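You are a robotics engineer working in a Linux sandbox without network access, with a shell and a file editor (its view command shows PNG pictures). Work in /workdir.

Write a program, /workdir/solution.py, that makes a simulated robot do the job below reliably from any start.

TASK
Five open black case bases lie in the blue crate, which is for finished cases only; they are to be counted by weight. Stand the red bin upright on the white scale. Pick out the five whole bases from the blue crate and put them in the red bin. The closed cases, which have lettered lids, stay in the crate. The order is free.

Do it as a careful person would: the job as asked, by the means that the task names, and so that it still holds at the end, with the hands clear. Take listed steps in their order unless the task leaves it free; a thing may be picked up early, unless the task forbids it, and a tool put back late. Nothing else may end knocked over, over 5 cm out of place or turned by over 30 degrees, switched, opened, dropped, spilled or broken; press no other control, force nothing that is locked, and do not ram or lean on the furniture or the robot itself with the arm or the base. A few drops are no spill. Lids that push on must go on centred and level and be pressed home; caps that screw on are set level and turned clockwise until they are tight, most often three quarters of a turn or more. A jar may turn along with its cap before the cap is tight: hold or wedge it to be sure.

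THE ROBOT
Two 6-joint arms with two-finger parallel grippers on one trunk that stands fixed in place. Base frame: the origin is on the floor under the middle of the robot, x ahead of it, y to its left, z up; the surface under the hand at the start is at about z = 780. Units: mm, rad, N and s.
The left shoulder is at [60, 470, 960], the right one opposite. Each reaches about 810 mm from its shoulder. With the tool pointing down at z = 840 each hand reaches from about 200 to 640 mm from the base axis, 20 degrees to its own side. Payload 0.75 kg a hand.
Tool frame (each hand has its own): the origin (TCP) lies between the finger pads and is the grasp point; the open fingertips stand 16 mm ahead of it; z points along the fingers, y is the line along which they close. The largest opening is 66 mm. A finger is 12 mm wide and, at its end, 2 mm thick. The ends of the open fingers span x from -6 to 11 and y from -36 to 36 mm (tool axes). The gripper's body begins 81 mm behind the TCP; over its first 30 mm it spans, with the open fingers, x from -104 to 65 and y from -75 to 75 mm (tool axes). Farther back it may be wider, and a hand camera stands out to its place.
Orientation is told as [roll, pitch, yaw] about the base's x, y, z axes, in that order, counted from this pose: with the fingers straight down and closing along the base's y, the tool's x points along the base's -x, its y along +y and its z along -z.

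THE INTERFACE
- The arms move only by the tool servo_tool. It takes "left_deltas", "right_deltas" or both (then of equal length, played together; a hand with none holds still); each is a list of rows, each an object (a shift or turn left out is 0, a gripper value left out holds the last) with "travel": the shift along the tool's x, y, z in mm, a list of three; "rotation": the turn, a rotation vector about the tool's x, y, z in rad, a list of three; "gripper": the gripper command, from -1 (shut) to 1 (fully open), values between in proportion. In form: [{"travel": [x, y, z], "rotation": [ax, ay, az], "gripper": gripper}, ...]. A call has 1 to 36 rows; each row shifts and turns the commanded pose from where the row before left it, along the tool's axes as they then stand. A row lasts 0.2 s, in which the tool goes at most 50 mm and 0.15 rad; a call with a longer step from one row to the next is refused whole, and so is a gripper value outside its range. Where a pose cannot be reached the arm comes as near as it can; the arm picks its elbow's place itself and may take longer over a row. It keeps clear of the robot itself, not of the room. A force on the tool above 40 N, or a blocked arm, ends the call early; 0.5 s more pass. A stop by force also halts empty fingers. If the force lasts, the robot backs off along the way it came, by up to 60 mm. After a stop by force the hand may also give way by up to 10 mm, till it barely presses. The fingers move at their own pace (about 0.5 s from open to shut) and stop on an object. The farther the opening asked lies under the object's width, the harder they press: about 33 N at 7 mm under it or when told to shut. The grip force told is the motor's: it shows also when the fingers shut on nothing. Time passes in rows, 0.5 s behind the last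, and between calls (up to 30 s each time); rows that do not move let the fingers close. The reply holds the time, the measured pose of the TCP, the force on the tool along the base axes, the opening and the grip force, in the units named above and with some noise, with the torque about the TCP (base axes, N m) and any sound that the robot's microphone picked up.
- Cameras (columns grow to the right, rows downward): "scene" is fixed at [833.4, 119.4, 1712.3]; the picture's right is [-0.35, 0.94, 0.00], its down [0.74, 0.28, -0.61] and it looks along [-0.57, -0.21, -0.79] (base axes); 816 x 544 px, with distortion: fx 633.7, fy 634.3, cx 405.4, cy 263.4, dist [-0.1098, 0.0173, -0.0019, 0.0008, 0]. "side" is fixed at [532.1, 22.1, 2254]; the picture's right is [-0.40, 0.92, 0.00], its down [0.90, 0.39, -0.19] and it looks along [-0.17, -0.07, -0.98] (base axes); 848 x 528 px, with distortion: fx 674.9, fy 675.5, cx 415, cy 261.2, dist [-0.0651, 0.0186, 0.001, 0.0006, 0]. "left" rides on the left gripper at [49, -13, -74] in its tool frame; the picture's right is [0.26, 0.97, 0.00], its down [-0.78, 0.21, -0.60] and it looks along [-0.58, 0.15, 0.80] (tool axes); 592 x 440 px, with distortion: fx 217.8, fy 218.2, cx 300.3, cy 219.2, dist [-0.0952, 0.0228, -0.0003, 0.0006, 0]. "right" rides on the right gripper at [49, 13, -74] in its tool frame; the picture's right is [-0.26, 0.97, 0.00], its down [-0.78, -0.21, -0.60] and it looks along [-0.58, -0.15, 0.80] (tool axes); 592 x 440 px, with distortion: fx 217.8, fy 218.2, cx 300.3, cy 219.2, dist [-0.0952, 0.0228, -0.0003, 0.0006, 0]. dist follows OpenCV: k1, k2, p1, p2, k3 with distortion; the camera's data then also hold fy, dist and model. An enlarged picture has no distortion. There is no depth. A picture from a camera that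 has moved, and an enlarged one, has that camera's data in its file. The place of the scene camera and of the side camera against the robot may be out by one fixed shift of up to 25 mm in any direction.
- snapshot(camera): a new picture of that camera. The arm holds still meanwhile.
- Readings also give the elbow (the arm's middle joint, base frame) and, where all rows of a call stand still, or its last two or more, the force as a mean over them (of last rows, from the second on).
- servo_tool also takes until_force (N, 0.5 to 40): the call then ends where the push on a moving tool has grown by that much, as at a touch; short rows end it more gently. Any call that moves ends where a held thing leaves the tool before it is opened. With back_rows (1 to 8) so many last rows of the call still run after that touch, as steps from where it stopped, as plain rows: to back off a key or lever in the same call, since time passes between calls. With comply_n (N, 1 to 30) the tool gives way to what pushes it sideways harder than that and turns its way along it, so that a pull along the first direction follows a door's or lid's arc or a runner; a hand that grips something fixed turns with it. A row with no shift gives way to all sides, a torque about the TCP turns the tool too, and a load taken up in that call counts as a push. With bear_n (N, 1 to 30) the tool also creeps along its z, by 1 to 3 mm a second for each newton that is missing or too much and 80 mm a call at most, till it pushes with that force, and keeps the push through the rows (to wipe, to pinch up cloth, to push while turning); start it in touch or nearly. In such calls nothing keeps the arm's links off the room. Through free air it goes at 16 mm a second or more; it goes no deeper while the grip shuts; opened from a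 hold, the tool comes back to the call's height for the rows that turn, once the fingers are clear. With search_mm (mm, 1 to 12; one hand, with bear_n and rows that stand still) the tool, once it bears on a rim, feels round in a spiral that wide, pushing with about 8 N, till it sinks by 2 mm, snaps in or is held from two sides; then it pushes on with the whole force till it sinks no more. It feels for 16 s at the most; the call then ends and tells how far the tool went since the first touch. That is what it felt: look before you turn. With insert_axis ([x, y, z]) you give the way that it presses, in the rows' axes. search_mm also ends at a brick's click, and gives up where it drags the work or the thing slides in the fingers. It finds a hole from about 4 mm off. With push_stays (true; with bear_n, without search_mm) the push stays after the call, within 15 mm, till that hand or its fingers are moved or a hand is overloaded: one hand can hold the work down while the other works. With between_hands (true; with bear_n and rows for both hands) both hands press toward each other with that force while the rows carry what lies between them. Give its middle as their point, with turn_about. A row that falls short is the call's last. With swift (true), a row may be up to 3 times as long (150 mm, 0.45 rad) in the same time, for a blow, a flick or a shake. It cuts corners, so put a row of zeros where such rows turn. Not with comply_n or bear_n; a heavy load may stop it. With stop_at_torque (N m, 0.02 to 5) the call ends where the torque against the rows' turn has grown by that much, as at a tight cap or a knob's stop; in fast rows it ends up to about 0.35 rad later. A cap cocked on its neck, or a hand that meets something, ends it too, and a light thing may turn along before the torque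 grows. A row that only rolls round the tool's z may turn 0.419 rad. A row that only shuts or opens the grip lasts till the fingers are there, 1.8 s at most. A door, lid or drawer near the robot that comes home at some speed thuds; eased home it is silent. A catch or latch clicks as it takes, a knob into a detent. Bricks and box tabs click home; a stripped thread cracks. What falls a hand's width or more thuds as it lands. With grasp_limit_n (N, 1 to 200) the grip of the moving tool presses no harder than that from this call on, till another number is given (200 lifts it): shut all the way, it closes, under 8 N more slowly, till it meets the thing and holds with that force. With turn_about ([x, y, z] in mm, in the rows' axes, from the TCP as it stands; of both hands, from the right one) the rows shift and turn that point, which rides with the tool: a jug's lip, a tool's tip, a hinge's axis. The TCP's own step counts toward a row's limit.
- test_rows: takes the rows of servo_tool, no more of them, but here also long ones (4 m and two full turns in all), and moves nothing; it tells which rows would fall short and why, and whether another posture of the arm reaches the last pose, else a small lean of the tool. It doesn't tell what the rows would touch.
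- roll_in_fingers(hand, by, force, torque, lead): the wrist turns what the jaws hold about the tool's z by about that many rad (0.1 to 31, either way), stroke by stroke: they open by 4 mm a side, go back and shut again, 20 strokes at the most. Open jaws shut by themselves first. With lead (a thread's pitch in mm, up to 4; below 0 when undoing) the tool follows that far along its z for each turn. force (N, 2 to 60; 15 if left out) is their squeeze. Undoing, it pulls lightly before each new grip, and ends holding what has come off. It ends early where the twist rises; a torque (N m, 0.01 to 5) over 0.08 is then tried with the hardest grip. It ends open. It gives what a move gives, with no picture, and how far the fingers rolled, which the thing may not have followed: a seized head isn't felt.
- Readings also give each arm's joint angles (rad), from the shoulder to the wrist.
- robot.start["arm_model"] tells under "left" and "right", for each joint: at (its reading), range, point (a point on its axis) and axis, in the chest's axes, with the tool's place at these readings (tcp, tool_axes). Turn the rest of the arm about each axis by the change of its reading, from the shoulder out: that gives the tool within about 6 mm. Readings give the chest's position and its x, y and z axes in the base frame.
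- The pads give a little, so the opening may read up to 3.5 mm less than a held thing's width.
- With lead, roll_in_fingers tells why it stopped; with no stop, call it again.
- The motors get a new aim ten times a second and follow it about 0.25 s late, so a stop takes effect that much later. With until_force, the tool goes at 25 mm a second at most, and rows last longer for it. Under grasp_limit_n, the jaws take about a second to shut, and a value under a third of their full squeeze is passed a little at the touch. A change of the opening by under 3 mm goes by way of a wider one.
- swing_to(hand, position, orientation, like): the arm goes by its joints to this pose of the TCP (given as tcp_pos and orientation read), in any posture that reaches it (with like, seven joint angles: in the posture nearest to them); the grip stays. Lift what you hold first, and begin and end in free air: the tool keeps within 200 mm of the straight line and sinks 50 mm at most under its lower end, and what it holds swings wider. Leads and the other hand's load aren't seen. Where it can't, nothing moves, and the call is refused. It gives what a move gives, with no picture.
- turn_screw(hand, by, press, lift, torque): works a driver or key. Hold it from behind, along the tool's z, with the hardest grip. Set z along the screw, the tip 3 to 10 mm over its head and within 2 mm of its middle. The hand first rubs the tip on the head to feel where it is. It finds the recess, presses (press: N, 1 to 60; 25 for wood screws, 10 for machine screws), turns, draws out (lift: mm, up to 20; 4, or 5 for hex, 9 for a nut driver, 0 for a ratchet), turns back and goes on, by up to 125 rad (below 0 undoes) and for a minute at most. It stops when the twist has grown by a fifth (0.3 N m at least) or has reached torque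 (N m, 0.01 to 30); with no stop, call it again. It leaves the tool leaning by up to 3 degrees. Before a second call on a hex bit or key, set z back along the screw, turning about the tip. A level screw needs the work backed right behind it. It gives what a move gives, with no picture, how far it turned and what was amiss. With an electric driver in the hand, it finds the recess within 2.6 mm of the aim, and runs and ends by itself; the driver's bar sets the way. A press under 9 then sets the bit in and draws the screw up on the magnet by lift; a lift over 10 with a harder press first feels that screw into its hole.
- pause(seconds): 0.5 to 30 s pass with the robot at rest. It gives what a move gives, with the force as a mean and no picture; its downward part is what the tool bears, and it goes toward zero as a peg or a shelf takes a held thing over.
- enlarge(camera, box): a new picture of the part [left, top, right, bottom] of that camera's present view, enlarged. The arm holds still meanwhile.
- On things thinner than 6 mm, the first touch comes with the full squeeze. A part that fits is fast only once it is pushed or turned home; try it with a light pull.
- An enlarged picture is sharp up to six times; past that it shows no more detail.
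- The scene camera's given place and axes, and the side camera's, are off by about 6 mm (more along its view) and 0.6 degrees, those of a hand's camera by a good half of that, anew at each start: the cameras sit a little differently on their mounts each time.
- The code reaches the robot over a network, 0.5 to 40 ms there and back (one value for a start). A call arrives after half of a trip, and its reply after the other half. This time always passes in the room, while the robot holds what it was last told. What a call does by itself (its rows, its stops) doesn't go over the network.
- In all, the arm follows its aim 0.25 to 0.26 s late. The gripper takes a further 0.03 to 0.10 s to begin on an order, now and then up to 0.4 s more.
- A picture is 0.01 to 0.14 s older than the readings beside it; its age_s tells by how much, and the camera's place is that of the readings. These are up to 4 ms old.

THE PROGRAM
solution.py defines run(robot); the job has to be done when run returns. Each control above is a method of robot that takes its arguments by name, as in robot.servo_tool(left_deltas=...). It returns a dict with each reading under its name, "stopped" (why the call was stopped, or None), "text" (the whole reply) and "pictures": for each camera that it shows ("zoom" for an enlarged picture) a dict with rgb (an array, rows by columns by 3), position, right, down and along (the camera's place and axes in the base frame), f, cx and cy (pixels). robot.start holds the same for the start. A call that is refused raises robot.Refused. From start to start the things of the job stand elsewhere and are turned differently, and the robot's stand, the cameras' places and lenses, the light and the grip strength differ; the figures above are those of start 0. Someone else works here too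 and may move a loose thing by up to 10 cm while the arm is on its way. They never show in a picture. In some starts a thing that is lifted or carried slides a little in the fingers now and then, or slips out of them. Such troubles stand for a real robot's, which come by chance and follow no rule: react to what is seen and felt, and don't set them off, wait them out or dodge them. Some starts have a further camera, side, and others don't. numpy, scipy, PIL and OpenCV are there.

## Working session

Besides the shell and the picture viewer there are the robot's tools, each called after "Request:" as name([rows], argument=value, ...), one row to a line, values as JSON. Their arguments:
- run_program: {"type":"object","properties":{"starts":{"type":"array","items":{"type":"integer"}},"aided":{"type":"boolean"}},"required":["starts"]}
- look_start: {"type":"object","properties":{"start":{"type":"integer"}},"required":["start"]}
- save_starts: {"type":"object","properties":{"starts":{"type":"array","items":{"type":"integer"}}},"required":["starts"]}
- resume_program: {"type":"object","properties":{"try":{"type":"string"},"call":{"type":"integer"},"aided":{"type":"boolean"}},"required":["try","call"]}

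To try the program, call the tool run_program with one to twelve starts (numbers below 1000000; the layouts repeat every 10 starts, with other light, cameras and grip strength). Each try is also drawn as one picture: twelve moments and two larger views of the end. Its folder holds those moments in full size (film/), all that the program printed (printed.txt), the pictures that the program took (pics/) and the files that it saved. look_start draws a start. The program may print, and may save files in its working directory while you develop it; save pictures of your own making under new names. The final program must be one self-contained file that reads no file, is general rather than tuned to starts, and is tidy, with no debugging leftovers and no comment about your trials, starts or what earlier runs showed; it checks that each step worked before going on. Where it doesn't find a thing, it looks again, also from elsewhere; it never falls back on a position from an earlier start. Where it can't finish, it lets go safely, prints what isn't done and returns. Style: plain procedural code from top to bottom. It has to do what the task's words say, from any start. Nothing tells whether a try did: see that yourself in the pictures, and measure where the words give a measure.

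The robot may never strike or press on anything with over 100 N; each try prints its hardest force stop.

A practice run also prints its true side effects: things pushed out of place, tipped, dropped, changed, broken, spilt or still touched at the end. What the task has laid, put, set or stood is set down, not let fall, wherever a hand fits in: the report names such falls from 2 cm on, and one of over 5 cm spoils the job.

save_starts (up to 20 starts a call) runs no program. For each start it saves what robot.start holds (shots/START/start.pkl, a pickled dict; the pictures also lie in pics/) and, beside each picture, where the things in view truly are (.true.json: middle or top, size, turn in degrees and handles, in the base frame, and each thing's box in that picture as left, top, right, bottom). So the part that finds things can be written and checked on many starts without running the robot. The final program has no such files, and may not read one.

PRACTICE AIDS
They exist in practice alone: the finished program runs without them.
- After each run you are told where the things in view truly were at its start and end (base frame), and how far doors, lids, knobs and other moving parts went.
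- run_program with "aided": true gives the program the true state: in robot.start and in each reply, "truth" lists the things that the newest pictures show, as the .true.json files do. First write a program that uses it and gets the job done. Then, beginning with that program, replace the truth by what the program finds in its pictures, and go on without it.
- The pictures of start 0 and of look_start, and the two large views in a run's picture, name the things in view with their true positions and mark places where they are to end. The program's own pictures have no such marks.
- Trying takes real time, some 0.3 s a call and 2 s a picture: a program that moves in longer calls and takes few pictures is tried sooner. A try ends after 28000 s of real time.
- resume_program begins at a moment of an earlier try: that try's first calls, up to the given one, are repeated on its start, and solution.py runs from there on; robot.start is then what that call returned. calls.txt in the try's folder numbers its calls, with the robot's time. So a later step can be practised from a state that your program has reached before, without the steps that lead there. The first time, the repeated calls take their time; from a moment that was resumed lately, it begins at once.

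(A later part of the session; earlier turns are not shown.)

```bash
cd /workdir && cat src/d_bases.py src/e_moves.py src/f_plan.py
```

```text
def lettering(pictures):
    """How much fine pattern the supposed base's middle shows in all pictures: a lid has letters, a base mere reflections."""
    grid = corners(np.arange(-30, 30.1, 0.75), np.arange(-21, 21.1, 0.75), (2,))
    amounts = []
    for picture in pictures:
        if hidden(picture, 'base', grid).mean() < 0.05:
            pixels = project(picture, view_of(picture, 'base'), grid)
            patch = map_coordinates(brightness(picture), pixels.T[::-1], order=1, mode='nearest').reshape(81, -1)
            amounts.append(np.percentile(abs(cv2.Sobel(cv2.GaussianBlur(patch, (0, 0), 1.5), -1, 1, 1))[4:-4, 4:-4], 65))
    return min(amounts, default=0)


def fit_base(pictures, T, reach, tilt, holder=None):
    """Fit a base that lies near T. Tells its pose, how well its rim shows and whether it is a lettered lid; or None."""
    saved = {'errors': S['errors'].copy(), 'covariance': S['covariance'].copy(), 'places': dict(S['places'])}
    suppose('base', T, reach, 0.1, reach, tilt, holder)
    found = None
    if observe(pictures, {'base': reach}, 0.6):
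        close, count = edges_found(pictures, 'base')
        found = {'pose': pose('base'), 'lid': lettering(pictures) > 0.014, 'pattern': lettering(pictures),
                 'score': (close - 2 * (count - close)) / len(rim_points()[0])}
    S.update(saved)
    return found


def rim_guesses(pictures, levels, centre, half, count):
    """The level poses near the centre whose rims lie best on edges that turn brighter away from the cameras."""
    cell, size = 1.5, 104
    low = np.array(centre) - half - size * cell / 2
    points, ways = rim_points()
    guesses = []
    for z in levels:
        views, blues = [], []
        for picture in pictures:
            plan, blue, seen = [from_above(picture, image, z + BASE_HEIGHT, low, 2 * np.array(centre) - low, cell / 2)
                                for image in (brightness(picture), colour(picture, 'crate'), ~covered(picture, []))]
            seen = cv2.erode(seen, np.ones((5, 5))) > 0.99
            sight = np.float32(low + np.indices(plan.shape)[::-1].transpose(1, 2, 0) * cell / 2 - camera_pose(picture)[:2, 3])
            views.append((cv2.Sobel(plan, -1, 1, 0) * seen, cv2.Sobel(plan, -1, 0, 1) * seen, sight[..., 0].copy(), sight[..., 1].copy()))
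            blues.append(np.float32(blue[::2, ::2] > 0.7))
        scores, yaws = [], np.arange(-np.pi / 2, np.pi / 2, np.pi / 60)
        for yaw in yaws:
            T = flat(0, 0, 0, yaw)
            cells = np.int32(carry(T, points)[:, 1::-1] / cell + size / 2 + 0.5)
            inside = cv2.fillConvexPoly(np.zeros((size, size), np.float32), cv2.convexHull(cells[:, ::-1].copy()), 1)
            score = -2 * cv2.matchTemplate(sum(blues), inside / inside.sum(), cv2.TM_CCORR)
            for axis in (0, 1):
                x, y = T[:2, axis].tolist()
                steps = [(dx * x + dy * y) * np.sign(sx * x + sy * y) - abs(dx * y - dy * x) for dx, dy, sx, sy in views]
                evidence = sum(cv2.dilate(np.clip(step - 0.2, 0, 1), np.ones((3, 3))) for step in steps)
                template = np.zeros((size, size), np.float32)
                template[tuple(cells[ways[:, axis] == 0].T)] = 1 / len(points)
                score += cv2.matchTemplate(cv2.GaussianBlur(evidence, (0, 0), 1.2)[::2, ::2].copy(), template, cv2.TM_CCORR)
            scores.append(score)
        best = np.max(scores, axis=0)
        for row, column in np.argwhere((best == cv2.dilate(best, np.ones((11, 11)))) & (best > 0.2)):
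            yaw = yaws[np.argmax([score[row, column] for score in scores])]
            guesses.append((best[row, column], flat(*(low + (np.array([column, row]) + size / 2) * cell), z, yaw)))
    guesses.sort(key=lambda guess: -guess[0])
    return [T for _, T in guesses[:count]]


def overlap(T, other):
    """The share of a base's outline that lies within another's, seen from above."""
    points = carry(inverse(other) @ T, rim_points()[0] * [0.9, 0.85, 1])
    return (abs(points[:, :2]) < RIM).all(1).mean()


def find_bases(pictures, levels, centre, half, count):
    """The bases and lids that lie on top near the centre, the clearest first."""
    fits = [fit_base(pictures, T, 5, 0.06) for T in rim_guesses(pictures, levels, centre, np.array(half), count)]
    found = []
    for fit in sorted([fit for fit in fits if fit and fit['score'] > 0.3], key=lambda fit: -fit['score']):
        if all(overlap(fit['pose'], other['pose']) < 0.15 for other in found):
            found.append(fit)
    return found


# ---------------------------------------------------------------- moving

def tool_pose(position, yaw, lean=(0, 0)):
    """The fingers point down, turned by yaw, with the hand's top leaning toward +x and +y by the two angles."""
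    T = frame(position, (-lean[1], lean[0], 0)) @ flat(0, 0, 0, yaw)
    T[:3, :3] = T[:3, :3] @ DOWN
    return T


def shifted(T, shift):
    return frame(shift) @ T


def stretch(hand, T):
    """The way from the shoulder to the wrist when the tool is at T."""
    return T[..., :3, 3] - 200 * T[..., :3, 2] - S['arms'][hand]['points'][1]


def tool_values(hand, T):
    """Position, yaw and lean of a tool pose, with the yaw counted within the range of the wrist's roll; and that roll."""
    lean = -T[:2, 2] / np.sinc(np.arccos(np.clip(-T[2, 2], -1, 1)) / np.pi)
    heading = np.arctan2(*stretch(hand, T)[1::-1])
    roll = wrap(-turn_of(inverse(tool_pose(T[:3, 3], 0, lean)) @ T)[2] - heading)
    return np.r_[T[:3, 3], heading + roll, lean], roll


def within_reach(hand, T, ahead=0.0):
    """The pose, leaning toward the shoulder as far as the arm needs to reach it, about a point so far ahead of the TCP."""
    pivot = carry(T, (0, 0, ahead))
    for _ in range(60):
        way = stretch(hand, T)
        if np.linalg.norm(way) < REACH - 5:
            break
        axis = np.cross(way, T[:3, 2])
        T = frame(pivot, -0.01 * axis / np.linalg.norm(axis)) @ shifted(T, -pivot)
    return T


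def posture_for(hand, T, arm):
    """The readings at which the tool is truly at T, from those of a posture nearby."""
    for _ in range(4):
        true = turn_joints(arm, joint_errors(hand, arm, S['errors']))
        miss = np.r_[T[:3, 3] - true['tool'][:3, 3], 200 * turn_of(T @ inverse(true['tool']))]
        slopes = np.c_[np.cross(true['axes'], true['tool'][:3, 3] - true['points']), 200 * true['axes']]
        step = np.linalg.solve(slopes @ slopes.T + 50 * np.eye(6), slopes @ miss)
        step[2] = max(step[2], 0.28 - arm['angles'][2])
        arm = turn_joints(arm, step)
    return arm


def rows_between(arm, following):
    """The fewest rows that lead from one posture to a nearby one."""
    whole = inverse(arm['tool']) @ following['tool']
    count = int(max(np.linalg.norm(whole[:3, 3]) / 45, np.linalg.norm(turn_of(whole)) / 0.14)) + 1
    poses = [frame(share * whole[:3, 3], share * turn_of(whole)) for share in np.linspace(0, 1, count + 1)]
    steps = [inverse(T) @ after for T, after in zip(poses, poses[1:])]
    return [{'travel': step[:3, 3].tolist(), 'rotation': turn_of(step).tolist()} for step in steps]


def servo(hand, rows, **limits):
    for first in range(0, len(rows), 36):
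        take_readings(S['robot'].servo_tool(**{hand + '_deltas': rows[first:first + 36]}, **limits))
        if S['reply']['stopped']:
            raise Trouble(f"the {hand} arm stopped: {S['reply']['stopped']}")


def move(hand, T, step=30.0, pivot=(0, 0, 0), **limits):
    """Move the tool to T by so many mm a row; the pivot, a point in the tool frame, goes straight.

    Friction makes each joint trail its command as if it had play, so the command leads by that much."""
    ends = np.array([tool_values(hand, end)[0] for end in (pose(hand), T)])
    ends[:, :3] = carry(pose(hand), pivot), carry(T, pivot)
    change = ends[1] - ends[0]
    count = int((np.linalg.norm(change[:3]) + (250 + np.linalg.norm(pivot)) * np.linalg.norm(change[3:])) / step) + 1
    arm, lead, rows = S['arms'][hand], S['play'].pop(hand, np.zeros(6)), []
    for values in np.linspace(*ends, count + 1)[1:]:
        following = posture_for(hand, tool_pose(values[:3], values[3], values[4:]) @ frame(np.negative(pivot)), arm)
        next_lead = np.clip(lead + 10 * (following['angles'] - arm['angles']), -PLAY, PLAY)
        rows += rows_between(turn_joints(arm, lead), turn_joints(following, next_lead))
        arm, lead = following, next_lead
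    servo(hand, rows, **limits)
    S['play'][hand] = np.clip(lead + arm['angles'] - S['arms'][hand]['angles'], -PLAY, PLAY)


def off_by(hand, T):
    """How far the tool is from T, with a turn counted 80 mm out."""
    delta = inverse(T) @ pose(hand)
    return np.hypot(np.linalg.norm(delta[:3, 3]), 80 * np.linalg.norm(turn_of(delta)))


def settle(hand, T, step=12.0, tolerance=1.8, slack=0.0, **options):
    """Move to T, then take up what the soft joints leave over; it may end lower by the slack."""
    for _ in range(4):
        move(hand, T, step, **options)
        drop = np.clip(T[2, 3] - pose(hand)[2, 3], 0, slack)
        T, slack = shifted(T, (0, 0, -drop)), slack - drop
        if off_by(hand, T) < tolerance:
            return
    if off_by(hand, T) > 8:
        raise Trouble(f'the {hand} hand does not get to its place')


def set_opening(hand, opening):
    servo(hand, [{'gripper': opening / 33 - 1}] * 4)


def rise(hand, z):
    """Go straight up to the height z if the tool is lower."""
    if pose(hand)[2, 3] < z - 5:
        move(hand, within_reach(hand, shifted(pose(hand), (0, 0, z - pose(hand)[2, 3]))), 20)


def aim(hand, target, distance, yaw, lean=(0, 0)):
    """Point the fingers at the target from so far away, going there above all things."""
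    T = within_reach(hand, tool_pose(target, yaw, lean) @ frame((0, 0, -distance)), distance)
    rise(hand, SAFE)
    if T[2, 3] < SAFE:
        move(hand, within_reach(hand, shifted(T, (0, 0, SAFE - T[2, 3]))))
    move(hand, T)


def park(hand):
    """Take the hand out of the way and out of the cameras' sight of the work."""
    aim(hand, (230, np.copysign(330, S['arms'][hand]['points'][1, 1]), TABLE + 320), 0, 0)


# ---------------------------------------------------------------- choosing grasps and ways into the bin

def edge_cloud(parts):
    return np.concatenate([np.r_[part['points'], along_edges(part, part['edges'], 8.0)[0]] for part in parts])


FINGER = np.r_[corners((-2.2, 7.8), (0, 2), (16,)), corners((-30, 36), (7, 42), (-81,))] + [0, PINCH_OPENING / 2, 0]
FINGER_CLOUD = edge_cloud([solid(FINGER), solid(FINGER * [1, -1, 1])])
BODY_CLOUD = edge_cloud([
    solid(corners((-28, 28), (-75, 75), (-81, -115))),
    solid(corners((-104,), (-21, 21), (-96, -135)), corners((-63,), (-21, 21), (-113, -135))),
    solid(corners((-63, -28), (-21, 21), (-113, -135))),
    solid(corners((28, 65), (-27, 3), (-70, -105))),
    solid(corners((-32, 32), (-32, 32), (-115, -200)))])
BASE_CLOUD = edge_cloud(SHAPES['base'])
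BASE_ENDS = [solid(corners((sign * 37, sign * 60), (-36, 36), (0, BASE_HEIGHT))) for sign in (1, -1)]
BASE_COLUMN = [solid(corners((-63, 63), (-40.5, 40.5), (-60, BASE_HEIGHT)))]
BIN_WALLS = ([solid(corners((sign * 66, sign * 100), (-117, 117), (0,)), corners((sign * 72, sign * 100), (-117, 117), (BIN_TOP,)))
              for sign in (1, -1)]
             + [solid(corners((sign * 61, sign * 100), (-120, -110), (0, BIN_TOP))) for sign in (1, -1)]
             + [solid(corners((-75, 75), (-135, -108), (0,)), corners((-75, 75), (-135, -113), (70,))),
                solid(corners((-75, 75), (108, 140), (0, BIN_TOP)))])
CRATE_WALLS = ([solid(corners((sign * 138, sign * 152), (-201, 201), (0, CRATE_TOP))) for sign in (1, -1)]
               + [solid(corners((-152, 152), (sign * 188, sign * 201), (0, CRATE_TOP))) for sign in (1, -1)])


def crowding(T, cloud, obstacles, wanted):
    """A cost that grows as the cloud, placed at T, comes nearer to the obstacles than is wanted."""
    least = min(gaps(parts, carry(inverse(place) @ T, cloud)).min() for place, parts in obstacles)
    return 10 * max(0.0, 1 - least / wanted) ** 2


def straining(T):
    """A cost that grows as the left arm nears the end of its reach or of its wrist's roll."""
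    return (max(0.0, np.linalg.norm(stretch('left', T)) - REACH + 5) / 5) ** 2 + 200 * max(0.0, abs(tool_values('left', T)[1]) - 2.85)


def pinch(side, offset, lean):
    """A tool pose in a base's frame. The fingers straddle the base's -y wall, offset along it and leaning in its plane.

    With side 1 the base extends along the tool's +y, with side -1 along its -y."""
    T = tool_pose((0, -RIM[1], 0), 0 if side > 0 else np.pi, (-side * lean, 0))
    return shifted(T, (side * offset, 0, PINCH_HEIGHT) - (carry(T, (2.8, 0, 16)) - T[:3, 3]))


def pose_over(goal, grasp, height):
    """The best tool pose that holds the base so high over its goal, and its cost; the base is tilted only as far as needed."""
    obstacles = [(pose('bin'), BIN_WALLS), (pose('crate'), CRATE_WALLS)]
    hand_cloud = np.r_[FINGER_CLOUD, BODY_CLOUD]

    def poses(values):
        base = frame(goal[:3, 3], np.r_[values[:2] / 100, 0]) @ shifted(goal, -goal[:3, 3])
        lowest = carry(base, SHAPES['base'][0]['points'])[:, 2].min()
        base = shifted(base, (*values[2:], goal[2, 3] + height - lowest))
        return base, base @ grasp

    def cost(values):
        base, tool = poses(values)
        freedom = 1 + height / 15
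        return (crowding(tool, hand_cloud, obstacles, 10) + crowding(base, BASE_CLOUD, obstacles, min(4 + height / 25, 10)) + straining(tool)
                + (values ** 2 @ [1 / 30, 1 / 60, 1 / 3, 1 / 3]) / freedom ** 2)

    best = minimize(cost, np.zeros(4), method='Nelder-Mead',
                    options={'initial_simplex': np.r_[np.zeros((1, 4)), np.diag([-8, -8, 3, -3])], 'xatol': 0.5, 'fatol': 0.02, 'maxfev': 160})
    return poses(best.x)[1], best.fun


def turned_for(goal, grasp):
    """The goal or the goal turned half round, whichever keeps the hand's long side away from the crate."""
    options = [goal, goal @ flat(0, 0, 0, np.pi)]
    return max(options, key=lambda option: (option @ grasp)[:2, 0] @ (pose('crate') - goal)[:2, 3])


def neighbours(base, things):
    """The crate's walls and the things that reach higher than the base's underside, as obstacles."""
    others = [T for T in things if T is not base and T[2, 3] > base[2, 3] - 12]
    return [(pose('crate'), CRATE_WALLS)] + [(flat(*T[:3, 3], yaw_of(T)), BASE_COLUMN) for T in others]


def way_clear(base, obstacles):
    """The small level shift that gives a base the most room to rise."""
    return min(corners(range(-5, 6), range(-4, 5, 2), (0,)),
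               key=lambda shift: crowding(shifted(base, shift), BASE_CLOUD, obstacles, 7) + shift @ shift / 100)


def choose_grasp(bases, lids, goal):
    """The base to take next, also as turned so that its -y wall is the one to pinch, and the grasp."""
    options = []
    for side, offset, lean in itertools.product((1, -1), (-24, -12, 0, 12, 20, 27), (0, 0.14, 0.26, 0.38)):
        grasp = pinch(side, offset, lean)
        own = crowding(grasp, FINGER_CLOUD, [(np.eye(4), BASE_ENDS)], 5) + (offset / 40) ** 2 + lean
        picks = []
        for base, turn in itertools.product(bases, (0, np.pi)):
            others = [(other, SHAPES['base']) for other in bases + lids if other is not base]
            obstacles = [(pose('crate'), CRATE_WALLS)] + others + [(shifted(T, (0, 0, -20)), parts) for T, parts in others]
            T = base @ flat(0, 0, 0, turn)
            buried = any(other[2, 3] > T[2, 3] + 12 and gaps(parts, carry(inverse(other) @ shifted(T, (0, 0, 24)), BASE_CLOUD)).min() < -4
                         for other, parts in others)
            failures = sum(np.linalg.norm((T - other)[:3, 3]) < 20 and (T @ grasp)[:3, 1] @ way > 0.8 for other, way in S['failed'])
            picks.append((crowding(T @ grasp, BODY_CLOUD, obstacles, 12) + crowding(T @ grasp, FINGER_CLOUD, obstacles, 8)
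                          + straining(T @ grasp) + 20 * buried + 12 * failures, T, base))
        cost, T, base = min(picks, key=lambda pick: pick[0])
        options.append((own + cost, T, base, grasp))
    best = (np.inf,)
    for cost, T, base, grasp in sorted(options, key=lambda option: option[0]):
        for height in (0, 40, 90):
            if cost < best[0]:
                cost += pose_over(turned_for(goal, grasp), grasp, height)[1] * (1 if height == 0 else 0.5)
        if cost < best[0]:
            best = (cost, T, base, grasp)
    return best
```

```bash
cd /workdir && cat src/g_task.py; cat dbg.py; cat ed.py lg.sh
```

```text
# ---------------------------------------------------------------- finding things

def fixed_cameras():
    return [camera for camera in ('scene', 'side') if camera in S['robot'].start['pictures']]


def over_scale(T):
    return (abs(carry(inverse(pose('scale')), T[:3, 3])[:2]) < (85, 110)).all()


def loosen(thing, shift, holder=None):
    """Allow that the thing, held by that hand or else standing, has shifted by about so much since it was last seen."""
    T = pose(thing)
    if holder:
        suppose(thing, T, shift, shift / 40, shift, 0.08, holder)
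    else:
        suppose(thing, flat(*T[:2, 3], TABLE + SCALE_TOP * (thing == 'bin' and over_scale(T)), yaw_of(T)), shift, shift / 80)


def confirm(thing, reach):
    """Whether a fixed camera shows the thing within so many mm of where it is supposed to be."""
    return any([observe([look(camera, around(thing, 50))], {thing: reach}, 0.4) for camera in fixed_cameras()])


def find_in(picture, thing, centre, half):
    """Search one picture for a thing that stands upright on the table, or for the bin on the scale."""
    S['places'].pop(thing, None)
    T, score = search(picture, thing, TABLE, centre, np.array(half))
    if thing == 'bin' and over_scale(T):
        T, score = search(picture, thing, TABLE + SCALE_TOP, T[:2, 3], np.array([40, 40]))
    suppose(thing, T, 30, 0.1)
    if score > 0.1 and observe([picture], {thing: 15}, 0.4):
        return True
    del S['places'][thing]
    return False


def find(thing):
    """Find a thing anywhere on the table: with the fixed cameras, else with a hand's camera from above."""
    for camera in fixed_cameras():
        if find_in(look(camera), thing, (400, 0), (220, 620)):
            return
    for hand, y in (('right', -350), ('right', -100), ('left', 200)):
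        aim(hand, (380, y, TABLE), 380, 0)
        found = find_in(look(hand), thing, (400, y), (220, 250))
        park(hand)
        if found:
            return
    raise Trouble(f'the {thing} is not found')


def locate(thing):
    """See that a standing thing is still in its place, or else find it."""
    if thing in S['places']:
        loosen(thing, 4)
    if thing not in S['places'] or not confirm(thing, 12):
        find(thing)


def sight(hand, reach, things=('crate', 'scale', 'bin')):
    """Correct the estimate by a picture of the hand's camera."""
    return observe([look(hand)], {thing: reach for thing in things if thing in S['places']})


def sight_fingers(hand):
    """Learn from the open fingertips how the hand's camera sits on the hand."""
    return observe([look(hand, carry(pose(hand), corners((-22, 22), (-48, 48), (8,))))], {hand: 8}, 0.8)


def survey_scale():
    """Look at the scale with both hands' cameras, and tell its ends apart by the dark tare button."""
    for opening, offset in ((54, (20, 110, 0)), (30, (0, 90, 0))):
        set_opening('left', opening)
        aim('left', pose('scale')[:3, 3] + offset, 280, -np.pi / 2)
        sight('left', 45)
        sight_fingers('left')
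    park('left')
    aim('right', pose('scale')[:3, 3] - (20, 60, 0), 320, np.pi / 2)
    sight('right', 45)
    sight_fingers('right')
    aim('right', pose('scale')[:3, 3] - (0, 60, 0), 300, 0)
    picture = look('right')
    if 'scale' not in observe([picture], {'crate': 25, 'scale': 25, 'bin': 25}):
        find('scale')
    sight_fingers('right')
    spot = TARE + corners(range(-9, 10, 3), range(-9, 10, 3), (0,))
    shades = []
    for points in (spot, spot * [-1, -1, 1]):
        pixels = project(picture, view_of(picture, 'scale'), points[~hidden(picture, 'scale', points)])
        shades.append(map_coordinates(colour(picture, 'scale'), pixels.T[::-1], order=1).sum() + len(points) - len(pixels))
    if shades[1] < shades[0]:
        suppose('scale', pose('scale') @ flat(0, 0, 0, np.pi), 1.5, 0.005)


def survey_crate():
    """The poses of the open bases and of the closed cases that show in the crate, from four views."""
    set_opening('left', 66)
    views = []
    for x, lean, yaw in ((-60, -0.15, 0), (60, 0.15, 0), (60, -0.15, np.pi), (-60, 0.15, np.pi)):
        middle = pose('crate')[:3, 3] + (0, 0, CRATE_FLOOR + BASE_HEIGHT)
        aim('left', middle + (x, 0, 0), 290, yaw, (0, lean))
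        whole = look('left')
        if not observe([whole], {'crate': 30}):
            raise Trouble('the crate is not where it was')
        views.append((whole, look('left', middle + corners((x - 85, x + 85), (-180, 180), (0,))), S['reply']))
    pictures = []
    for whole, enlarged, readings in views:
        take_readings(readings)
        observe([whole], {'crate': 6})
        pictures.append(kept(enlarged))
    found = find_bases(pictures, TABLE + CRATE_FLOOR + np.array([0, 23, 42]), middle[:2], (110, 160), 20)
    found = [one for one in found if (abs(carry(inverse(pose('crate')), one['pose'][:3, 3])[:2]) < (115, 165)).all()]
    return [one['pose'] for one in found if not one['lid']], [one['pose'] for one in found if one['lid']]


# ---------------------------------------------------------------- the bin

def bin_goal():
    """On the pan, beside the crate, its low front toward the robot, and as much nearer as the left arm needs."""
    pan = carry(pose('scale'), PAN)
    distance = np.linalg.norm((pan - S['arms']['left']['points'][1])[:2])
    yaw = wrap(2 * yaw_of(pose('scale'))) / 2 - np.pi / 2
    gap = -carry(inverse(pose('crate')), pan)[1] - 200 - 75
    return flat(*pan, yaw) @ frame((-np.clip(gap - 13, -6, 6), -np.clip(0.4 * (distance - 600), 0, 25), 0))


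def bin_on_scale(leeway):
    T = inverse(bin_goal()) @ pose('bin')
    return (np.array([abs(T[0, 3]) / 7, abs(T[1, 3]) / 12, abs(T[2, 3]) / 8, abs(yaw_of(T)) / 0.05, tilt_of(T) / 0.05]) < leeway).all()


def bin_grasp():
    """The tool's pose in the bin's frame: on the side wall that ends up away from the crate, within the wrist's range."""
    options = [tool_pose((71, 8, BIN_TOP - 16), yaw) for yaw in (np.pi / 2, -np.pi / 2)]

    def cost(grasp):
        rolls = np.array([tool_values('right', T @ grasp)[1] for T in (pose('bin'), bin_goal())])
        return abs(rolls[1] - rolls[0]) + 20 * max(0, abs(rolls).max() - 2.6)
    return min(options, key=cost)


def grip_bin():
    """Find the bin from close by and pinch its wall."""
    set_opening('right', 66)
    aim('right', pose('bin')[:3, 3], 340, tool_values('right', pose('bin') @ bin_grasp())[0][3])
    if not find_in(look('right'), 'bin', pose('bin')[:2, 3], (130, 130)):
        raise Trouble('the bin does not show under the hand')
    grasp = bin_grasp()
    aim('right', (pose('bin') @ grasp)[:3, 3], 110, tool_values('right', pose('bin') @ grasp)[0][3])
    sight('right', 10)
    settle('right', shifted(pose('bin') @ grasp, (0, 0, 48)), 20, 3)
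    loosen('bin', 3)
    if not sight('right', 10, ['bin']) and not confirm('bin', 8):
        raise Trouble('the bin has been moved')
    set_opening('right', 40)
    settle('right', pose('bin') @ grasp, 8, 2.5, until_force=25)
    set_opening('right', 0)
    loosen('bin', 4, 'right')


def carry_bin(T, step):
    """Bring the held bin to T, and see that it is still in the hand."""
    held = inverse(pose('right')) @ pose('bin')
    settle('right', T @ inverse(held), step, 4, pivot=held[:3, 3])
    take_readings(S['robot'].pause(seconds=0.5))
    loosen('bin', 3, 'right')
    if not confirm('bin', 14):
        raise Trouble('the bin is not in the hand')


def stand_bin():
    """Carry the bin onto the scale, just above the table, turning it where there is room."""
    grip_bin()
    goal = bin_goal()
    height = goal[2, 3] + 20
    start = pose('bin')
    carry_bin(flat(*start[:2, 3], height, yaw_of(start)), 10)
    if abs(wrap(yaw_of(start) - yaw_of(goal))) > 0.3:
        room = (max(345, goal[0, 3] + 30), goal[1, 3] - 210, height)
        carry_bin(flat(*room, yaw_of(start)), 18)
        carry_bin(flat(*room, yaw_of(goal)), 30)
    carry_bin(bin_goal() @ frame((25, 0, 20)), 18)
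    carry_bin(bin_goal() @ frame((0, 0, 12)), 10)
    held = inverse(pose('right')) @ pose('bin')
    settle('right', bin_goal() @ frame((0, 0, 8)) @ inverse(held), 6)
    move('right', bin_goal() @ frame((0, 0, -3)) @ inverse(held), 4)


def let_go_of_bin():
    """Set the bin down if it is still held, open the fingers and go up."""
    if S['places'].get('bin', (None,))[0]:
        loosen('bin', 8)
    set_opening('right', 30)
    rise('right', SAFE)


def place_bin(leeway):
    """Stand the bin on the scale, unless it stands there."""
    for _ in range(5):
        try:
            locate('bin')
            if bin_on_scale(leeway):
                return
            stand_bin()
        except Trouble as trouble:
            print('Looking again, since', trouble)
        let_go_of_bin()
        park('right')
    raise Trouble('the bin does not stand on the scale')


# ---------------------------------------------------------------- the bases

def look_at_base(T):
    return look('left', carry(T, corners((-85, 85), (-65, 65), (20,))))


def on_pile(height):
    """The pose of a base that lies across the bin, so high above its floor."""
    return pose('bin') @ flat(0, STACK, BIN_FLOOR + height, 0)


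def look_into_bin(count):
    """Measure the bin, and the pile in it that should be of so many bases. Tells how high the pile is."""
    set_opening('left', 66)
    aim('left', carry(pose('bin'), (0, -75, 40)), 190 + 10 * count, yaw_of(pose('bin')) + np.pi / 2)
    loosen('bin', 4)
    if 'bin' not in sight('left', 12, ('crate', 'bin')) or not bin_on_scale(1.5):
        raise Trouble('the bin is not where it was')
    top = on_pile(max(count - 1, 0) * BASE_HEIGHT)
    picture = look_at_base(top)
    found = fit_base([picture], top, 7, 0.06) if count else None
    if found and found['score'] > 0.6 and abs(found['pose'][2, 3] - top[2, 3]) < 9:
        return count * BASE_HEIGHT
    floor = on_pile(0)[2, 3]
    found = find_bases([picture], floor + BASE_HEIGHT * np.arange(count + 1), top[:2, 3], (50, 50), 6)
    return max([0] + [carry(one['pose'], rim_points()[0])[:, 2].max() - floor for one in found if overlap(one['pose'], top)])


def grip_base(base, grasp, obstacles):
    """Find the base from close by, pinch its wall and lift it clear of its neighbours."""
    set_opening('left', 66)
    T = tool_pose(base[:3, 3], tool_values('left', base @ grasp)[0][3]) @ frame((-10, 10, 0))
    aim('left', T[:3, 3], SAFE - T[2, 3], tool_values('left', T)[0][3])
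    sight('left', 8, ['crate'])
    found = find_bases([look_at_base(base)], base[2, 3] + np.array([-6, 0, 6]), base[:2, 3], (15, 15), 5)
    if not found or abs(found[0]['pose'][2, 3] - base[2, 3]) > 12 or abs(found[0]['pose'][:3, 0] @ base[:3, 0]) < 0.97:
        raise Trouble('the base is not where it was')
    T = found[0]['pose']
    suppose('base', T @ flat(0, 0, 0, np.pi * (T[:3, 0] @ base[:3, 0] < 0)), 1.5, 0.015, 2.5, 0.015)
    set_opening('left', PINCH_OPENING)
    T = pose('base') @ grasp
    move('left', within_reach('left', shifted(T, (0, 0, SAFE - T[2, 3]))), 20)
    move('left', within_reach('left', shifted(T, (0, 0, 80))), 15)
    settle('left', shifted(T, (0, 0, 32)), 10, 3, 4)
    if not observe([look('left')], {'base': 5}, 0.6):
        raise Trouble('the base has been moved')
    settle('left', shifted(pose('base') @ grasp, (0, 0, 21)), 6, 3, 4)
    settle('left', pose('base') @ grasp, 6, 2.5, 2)
    S['taken from'] = pose('left')
    shift = way_clear(pose('base'), obstacles)
    set_opening('left', 0)
    suppose('base', pose('left') @ inverse(grasp), 1, 0.015, 1, 0.02, 'left')
    move('left', shifted(S['taken from'], shift + (0, 0, 2)), 2)
    move('left', shifted(S['taken from'], shift + (0, 0, 55)), 8)


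def check_hold(picture):
    """See that the base is in the fingers, and how it hangs there. Returns the tool's pose in the base's frame."""
    for reach in (6, 16):
        unsettle('base', reach * np.array([0.3, 0, 0.3, 0, 0.008, 0]))
        if observe([picture], {'base': reach}, 0.7):
            break
    else:
        if S['reply']['left_grip_width'] < HELD_WIDTH:
            raise Trouble('the base is not in the hand')
    return inverse(pose('base')) @ pose('left')


def bring_base(height):
    """Carry the held base over the crate to the bin, and set it down on a pile of that height."""
    grasp = check_hold(look('left'))
    inward = 0.2 * (pose('crate') - pose('base'))[:3, 3] * (1, 1, 0)
    move('left', within_reach('left', shifted(pose('left'), inward + (0, 0, TABLE + CRATE_TOP + 32 - pose('base')[2, 3]))), 15)
    goal = turned_for(on_pile(height), grasp)
    top = TABLE + CRATE_TOP + 22 - goal[2, 3]
    over_bin = pose_over(goal, grasp, top)[0]
    move('left', shifted(over_bin, (0, 170, 10)), 25)
    move('left', over_bin, 20)
    picture = look('left')
    grasp = check_hold(picture)
    if not observe([picture], {'bin': 5}, 0.4) and not confirm('bin', 6):
        raise Trouble('the bin has been moved')
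    way = []
    for gap in (top, *[gap for gap in (110, 70, 35, 14, 0) if gap < top - 15]):
        way.append(pose_over(turned_for(on_pile(height), grasp), grasp, gap)[0])
        settle('left', way[-1], 8, 3, 8 if gap else 3)
        if gap == 35:
            grasp = check_hold(look('left'))
    set_opening('left', PINCH_OPENING)
    del S['places']['base']
    for T in way[-3::-1]:
        move('left', T, 12)


def let_go_of_base():
    """Take the left hand up, empty. A base that it holds is left in the bin if it is there already, else put back."""
    if S['places'].get('base', (None,))[0] and S['reply']['left_grip_width'] > HELD_WIDTH:
        if (abs(carry(inverse(pose('bin')), pose('base')[:3, 3])) > (40, 100, BIN_TOP - 10)).any():
            rise('left', SAFE)
            move('left', within_reach('left', shifted(S['taken from'], (0, 0, SAFE - S['taken from'][2, 3]))), 20)
            move('left', shifted(S['taken from'], (0, 0, 6)), 10)
    S['places'].pop('base', None)
    set_opening('left', PINCH_OPENING)
    rise('left', SAFE)


def fill_bin():
    """Move bases until five are piled up in the bin or the crate shows no more. Tells how many were moved."""
    moved, count, bases = 0, 0, []
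    for _ in range(9):
        try:
            height = look_into_bin(count)
            count = round(height / BASE_HEIGHT)
            if count == moved == 5:
                break
            if not bases:
                bases, lids = survey_crate()
            if not bases:
                break
            cost, T, base, grasp = choose_grasp(bases, lids, on_pile(height))
            S['failed'].append((T, (T @ grasp)[:3, 1]))
            grip_base(T, grasp, neighbours(base, bases + lids))
            bring_base(height)
            S['failed'].pop()
            bases = [other for other in bases if other is not base]
            moved, count = moved + 1, count + 1
        except Trouble as trouble:
            print('Looking again, since', trouble)
            bases = []
            let_go_of_base()
            park('left')
            locate('crate')
            place_bin(1.5)
    return moved


def run(robot):
    begin(robot)
    park('left')
    park('right')
    set_opening('left', 0)
    for thing in ('crate', 'scale', 'bin'):
        find(thing)
    survey_scale()
    place_bin(1)
    count = fill_bin()
    park('left')
    print(f'{count} bases lie in the bin.')


# ---- practice logging
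import pickle, traceback, inspect
np.set_printoptions(precision=1, suppress=True, linewidth=200)
G = {'n': 0, 'depth': 0, 'truth': []}
def v6(T): return np.r_[T[:3, 3], np.degrees(turn_of(T))]
def who(): return '<'.join(f.function for f in inspect.stack()[2:6] if not f.function.startswith(('_', 'w_', '<')))[:40]
LOG = open('log.txt', 'w')
def log(*a): print('%4.0f' % S['reply']['clock'], *a, file=LOG, flush=True)
_print = print
def print(*a, **k):
    if not k: log('PRINT', *a); _print('%.0f' % S['reply']['clock'], *a)
    else: _print(*a, **k)
def wrapf(name):
    def deco(f):
        old = globals()[name]; globals()[name] = lambda *a, **k: f(old, *a, **k)
    return deco
def annotate(pic, names, extra=()):
    im = (255 * (pic['rgb'][..., ::-1] / 255.) ** 0.7).astype(np.uint8).copy()
    for n in names:
        P = (rim_line if n == 'base' else outline)(pic, n)[0]; h = hidden(pic, n, P)
        for u, hh in zip(project(pic, view_of(pic, n), P), h):
            if abs(u).max() < 5000: cv2.circle(im, (int(round(u[0])), int(round(u[1]))), 1, (0, 128, 255) if hh else (0, 255, 0), -1)
    for T in extra:
        for u in project(pic, inverse(camera_pose(pic)) @ T, rim_points()[0]):
            if abs(u).max() < 5000: cv2.circle(im, (int(round(u[0])), int(round(u[1]))), 1, (255, 0, 255), -1)
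    cv2.putText(im, str(pic['n']), (5, 20), 0, .7, (0, 255, 255), 2)
    cv2.imwrite('o%03d.jpg' % pic['n'], im)
@wrapf('look')
def w_look(old, *a, **k):
    p = old(*a, **k); G['n'] += 1; p['n'] = G['n']
    st = {k: v for k, v in S.items() if k not in ('robot', 'reply')}; st['reply'] = {k: v for k, v in S['reply'].items() if k not in ('pictures',)}
    pickle.dump((p, st, G['truth']), open('p%03d.pkl' % p['n'], 'wb')); return p
@wrapf('observe')
def w_observe(old, pics, reaches, *a, **k):
    if G['depth']: return old(pics, reaches, *a, **k)
    pic = pics[0]; c = pic['camera']; rel = lambda n: view_of(pic, n) if c not in S['arms'] or n == c else inverse(pose(c)) @ pose(n)
    before = {n: rel(n) for n in reaches}; G['depth'] += 1
    r = old(pics, reaches, *a, **k); G['depth'] -= 1
    o = ''
    for n in reaches:
        m = find_marks(pic, n, 2)
        o += f" | {n}{'' if n in r else ' NO'} {m['close']}/{m['count']}"
        if n in r: o += f" d{v6(inverse(before[n]) @ rel(n))}" if n != c else f" mount {S['errors'][S['slots'][c][-6:-3]]}"
        if n in r and n in ('bin', 'base'): o += f" at{vt(pose(n))}" + terr(n, pose(n))
    log('pic', pic['n'], c, who(), o); annotate(pic, reaches); return r
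def vt(T): return np.r_[T[:3, 3], np.degrees([yaw_of(T), tilt_of(T)])]
def terr(n, T):
    tr = G['truth']; cr = [t for t in tr if 'crate' in t['name']]
    if cr: G['crate'] = np.array(cr[0]['centre']) - (0, 0, 85)
    c = [t for t in tr if t['name'] == {'bin': 'parts bin', 'base': 'case base'}[n]]
    if not c or 'crate' not in G or 'crate' not in S['places']: return ''
    mid = carry(inverse(pose('crate')) @ T, (0, 0, 62 if n == 'bin' else 11)) + G['crate']
    t = min(c, key=lambda t: np.linalg.norm(mid - t['centre']))
    return f" TE{mid - t['centre']} t{t.get('tilt')}"
@wrapf('fit_base')
def w_fit(old, pics, T, *a, **k):
    G['depth'] += 1; r = old(pics, T, *a, **k); G['depth'] -= 1
    if 'find_bases' not in who(): log('pic', pics[0]['n'], 'fit_base', who(), r and f"{vt(r['pose'])} {r['score']:.2f} {terr('base', r['pose'])}"); annotate(pics[0], [], [r['pose'] if r else T])
    return r
@wrapf('find_bases')
def w_find(old, pics, *a):
    r = old(pics, *a); log('pics', [p['n'] for p in pics], 'find_bases', who(), len(r))
    for f in r: log('   found', 'lid' if f['lid'] else 'base', vt(inverse(pose('crate')) @ f['pose']), '%.2f' % f['score'], 'p%.0f' % (1000 * f['pattern']), terr('base', f['pose']))
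    for p in pics: annotate(p, [], [f['pose'] for f in r])
    return r
@wrapf('move')
def w_move(old, hand, T, *a, **k):
    d0 = np.linalg.norm((pose(hand) - T)[:3, 3])
    try: old(hand, T, *a, **k)
    finally:
        e = v6(pose(hand) @ inverse(T)); e[:3] = (pose(hand) - T)[:3, 3]
        log('mv', hand[0], who(), T[:3, 3].round(), 'd%.0f' % d0, 'err', e, 'F', np.round(S['reply'][hand + '_contact_force']), 'q3 %.2f' % S['arms'][hand]['angles'][2])
@wrapf('set_opening')
def w_open(old, hand, w):
    old(hand, w); log('open', hand, w, S['reply'][hand + '_grip_width'], S['reply'][hand + '_grasp_force'])
@wrapf('take_readings')
def w_read(old, r):
    old(r)
    if r.get('stopped'): print('STOP', r['stopped'])
    if 'heard' in r.get('text', '') or 'sound' in r.get('text', ''): log('SOUND', [l for l in r['text'].split('\n') if 'sound' in l or 'heard' in l])
@wrapf('way_clear')
def w_clear(old, *a):
    r = old(*a); log('clear', r); return r
@wrapf('pose_over')
def w_over(old, goal, grasp, h):
    r = old(goal, grasp, h)
    if 'choose' not in who(): log('over %.0f cost %.1f' % (h, r[1]), 'base', vt(inverse(pose('bin')) @ r[0] @ inverse(grasp)))
    return r
@wrapf('choose_grasp')
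def w_choose(old, *a):
    r = old(*a); log('CHOOSE %.1f' % r[0], v6(inverse(pose('crate')) @ r[1]), 'grasp', carry(r[3], (2.8, 0, 16)), np.degrees(tool_values('left', r[3])[0][3:])); return r
class Spy:
    def __init__(self, robot): self.r = robot; self.calls = [('start', {}, {k: v for k, v in robot.start.items() if k != 'pictures'})]
    def __getattr__(self, n):
        f = getattr(self.r, n)
        if n in ('start', 'Refused'): return f
        def g(**k):
            r = f(**k); self.calls.append((n, k, {k: v for k, v in r.items() if k != 'pictures'}))
            if r.get('truth'): G['truth'] = r['truth']
            return r
        return g
@wrapf('run')
def w_run(old, robot):
    spy = Spy(robot)
    try: old(spy)
    except Exception: print(traceback.format_exc()[-900:])
    pickle.dump(spy.calls, open('calls.pkl', 'wb'))
def sub(f,a,b,c=1):
    s=open(f).read(); assert a in s,(f,a); open(f,'w').write(s.replace(a,b,c))
def between(f,a,b,new):
    s=open(f).read(); i=s.index(a); j=s.index(b,i) if b else len(s); open(f,'w').write(s[:i]+new+s[j:])
A,B,C,D,E,F,G=['src/'+n+'.py' for n in 'a_geometry b_model c_vision d_bases e_moves f_plan g_task'.split()]
#!/bin/bash
# lg.sh run [pattern-to-keep] : compact log
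f=$(ls -d /workdir/runs/$1* | head -1)/log.txt; shift
grep -E "${1:-.}" $f | sed 's/  */ /g;s/\[ /[/g;s/<[a-z_<]*//' | cut -c1-${2:-170}
```

```bash
cd /workdir && ls runs | tail -8; ./lg.sh 014_start4 'found|find_bases|PRINT|CHOOSE|clear' 200; ./lg.sh 014_start3 'found|find_bases|PRINT|CHOOSE|clear' 200
```

```text
009_start7
010_start0
011_start0
012_start0
013_start1
013_start3
014_start3
014_start4
 125 pics [30] find_bases look_into_bin 0
 154 pics [32, 34, 36, 38] find_bases survey_crate 5
 154 found base [61.8 -106.8 13.3 0.1 2.2] 1.45 p1 TE[-3.2 2.8 1.3] t0
 154 found base [-62.1 -109. 8.9 0.7 1.8] 1.21 p1 TE[2.6 0.9 -3.2] t0
 154 found base [66.8 11.7 30.4 2.9 0.8] 1.16 p1 TE[0.6 0.7 -6.6] t0
 154 found base [-67.9 9.9 7.8 0.6 0.6] 1.12 p2 TE[2.1 0.8 -4.2] t0
 154 found lid [60.5 123.1 28.4 1.4 10.7] 0.87 p20 TE[-5.3 110. -8.8] t0
 154 CHOOSE 2.4 [61.8 -106.8 13.3 0.4 3.4 -179.9] grasp [27. -36.7 7. ] [0. -14.9 -0. ]
 191 pics [40] find_bases grip_base 1
 191 found base [65.8 -109.7 9.5 0. 1.2] 1.00 p4 TE[0.6 0.2 -2.5] t0
 207 clear [4. 0. 0.]
 260 CHOOSE 1.0 [66.7 11.7 30.5 1.1 0.2 -177.1] grasp [27. -36.7 7. ] [0. -14.9 -0. ]
 280 pics [48] find_bases grip_base 1
 280 found base [67.1 11.1 34.3 2.8 0.9] 1.00 p3 TE[1.2 -0. -2.7] t0
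 294 clear [0. 0. 0.]
 346 CHOOSE 3.0 [-67.8 10.1 8. 0.5 -0.1 0.6] grasp [20. -36.7 7. ] [0. -8. -0.]
 359 pics [56] find_bases grip_base 1
 359 found base [-71. 10.1 9. 0.5 1.5] 1.00 p2 TE[-1.3 1. -3. ] t0
 374 clear [3. 0. 0.]
 409 PRINT STOP stopped in row 4 (left hand): the force on the tool passed its limit at 40 N (the readings are from after the stop); the commanded pose is now the measured one
 409 PRINT Looking again, since the left arm stopped: stopped in row 4 (left hand): the force on the tool passed its limit at 40 N (the readings are from after the stop); the commanded pose is now the
 432 pics [66] find_bases look_into_bin 1
 432 found base [-96.5 -284.5 66.9 -90.4 1.4] 0.97 p1 TE[0.7 1.6 -0.1] t0
 466 pics [68, 70, 72, 74] find_bases survey_crate 4
 466 found base [-63. -110.4 5.3 0.6 1.7] 1.50 p1 TE[1.7 -0.4 -6.7] t0
 466 found lid [61.3 123.9 29. 1.3 10.8] 0.92 p19 TE[130.4 13.8 14.8] t1
 466 found base [60.8 23.2 20.5 0.1 10.7] 0.49 p9 TE[130.3 -86.8 6.3] t1
 466 found base [-69.7 109. 11.9 2.6 3. ] 0.44 p5 TE[-1.1 0.5 -2.1] t1
 466 CHOOSE 2.1 [60.8 23.2 20.5 -3.9 16.3 -179.1] grasp [27. -36.7 7. ] [0. -14.9 -0. ]
 502 pics [76] find_bases grip_base 1
 502 found lid [64.8 26.5 10.9 1.1 1.2] 0.42 p15 TE[134. -81.7 -3.1] t1
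 518 PRINT STOP stopped in row 3 (left hand): the force on the tool passed its limit at 46 N (the readings are from after the stop); the commanded pose is now the measured one
 518 PRINT Looking again, since the left arm stopped: stopped in row 3 (left hand): the force on the tool passed its limit at 46 N (the readings are from after the stop); the commanded pose is now the
 569 pics [85, 87, 89, 91] find_bases survey_crate 2
 569 found base [-62.1 -108.8 8.8 0.6 1.9] 0.92 p1 TE[2.6 1.1 -3.2] t0
 569 found base [-66.3 108.6 13.3 2.8 1.8] 0.70 p4 TE[2.6 0.3 -0.7] t1
 569 CHOOSE 2.4 [-66.3 108.6 13.3 1.6 -0.9 2.8] grasp [27. -36.7 7. ] [0. -14.9 -0. ]
 611 pics [93] find_bases grip_base 1
 611 found base [-69.6 109. 10.6 2.7 2.3] 0.98 p2 TE[-1. 1. -3.4] t1
 627 clear [1. 0. 0.]
 682 CHOOSE 0.8 [-62. -108.9 8.8 2.8 1. -179.4] grasp [0. -36.7 7. ] [0. -21.8 -0. ]
 696 pics [101] find_bases grip_base 1
 696 found base [-64.6 -109.4 9.9 0.3 2. ] 0.98 p7 TE[0.7 0.4 -2.1] t0
 713 clear [0. 0. 0.]
 784 pics [109, 111, 113, 115] find_bases survey_crate 0
 815 PRINT 4 bases lie in the bin.
 73 PRINT Looking again, since the bin has been moved
 149 pics [38] find_bases look_into_bin 0
 179 pics [40, 42, 44, 46] find_bases survey_crate 6
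 179 found base [65.9 -111.3 7.3 0.7 1.5] 1.92 p1 TE[0.6 -1.3 -4.7] t0
 179 found base [66.6 10.6 33.1 3. 0.8] 1.59 p1 TE[0.4 -0.4 -3.9] t0
 179 found base [-70.1 8.9 9.9 0.5 1.8] 1.56 p3 TE[0.3 -0.1 -2.1] t0
 179 found base [-55.9 -108.6 12.9 1. 3.7] 0.94 p2 TE[8.5 1. 0.9] t0
 179 found lid [58.8 121.5 32. 0.9 10.3] 0.80 p31 TE[-7.4 108.5 -5.2] t0
 179 found base [-58. 107.9 16.3 2. 5. ] 0.39 p5 TE[9.1 -0.5 3.2] t1
 179 CHOOSE 10.1 [66.6 10.6 33.1 1.2 -0.2 -177. ] grasp [27. -36.7 7. ] [-0. -14.9 -0. ]
 216 pics [48] find_bases grip_base 1
 216 found base [67.2 11.4 36. 3.1 0.5] 1.00 p3 TE[1.2 0.3 -1. ] t0
 234 clear [-1. 0. 0.]
 287 CHOOSE 7.3 [-70.3 9.1 9.9 -0.2 1.8 0.5] grasp [27. -36.7 7. ] [0. -14.9 -0. ]
 306 pics [56] find_bases grip_base 1
 306 found base [-71.2 8.6 11.2 0.7 0.6] 1.00 p3 TE[-1.3 -0.4 -0.8] t0
 320 clear [3. 0. 0.]
 370 CHOOSE 12.9 [65.5 -110.9 7.4 2.4 -0.1 -179.2] grasp [20. -36.7 7. ] [-0. -8. -0.]
 393 pics [64] find_bases grip_base 1
 393 found base [66.4 -108.6 12.1 0.4 1.4] 0.69 p1 TE[1.1 1.3 0. ] t0
 409 clear [5. -2. 0.]
 462 CHOOSE 8.8 [-56.3 -108.3 13. 5. 2.7 -178.9] grasp [12. -36.7 7. ] [0. -21.8 -0. ]
 480 pics [72] find_bases grip_base 1
 480 found base [-63.7 -109.1 11.6 0.3 0.7] 0.89 p8 TE[1.4 0.8 -0.4] t0
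 496 clear [0. 0. 0.]
 541 CHOOSE 24.5 [-58.6 108.3 16.3 1.9 -4.6 2. ] grasp [12. -36.7 7. ] [-180. 21.8 -0. ]
 560 pics [80] find_bases grip_base 1
 560 found base [-68.1 108.7 11.7 3.2 1. ] 0.81 p8 TE[0.7 0.6 -2.3] t1
 577 clear [-1. 0. 0.]
 626 PRINT 5 bases lie in the bin.
```

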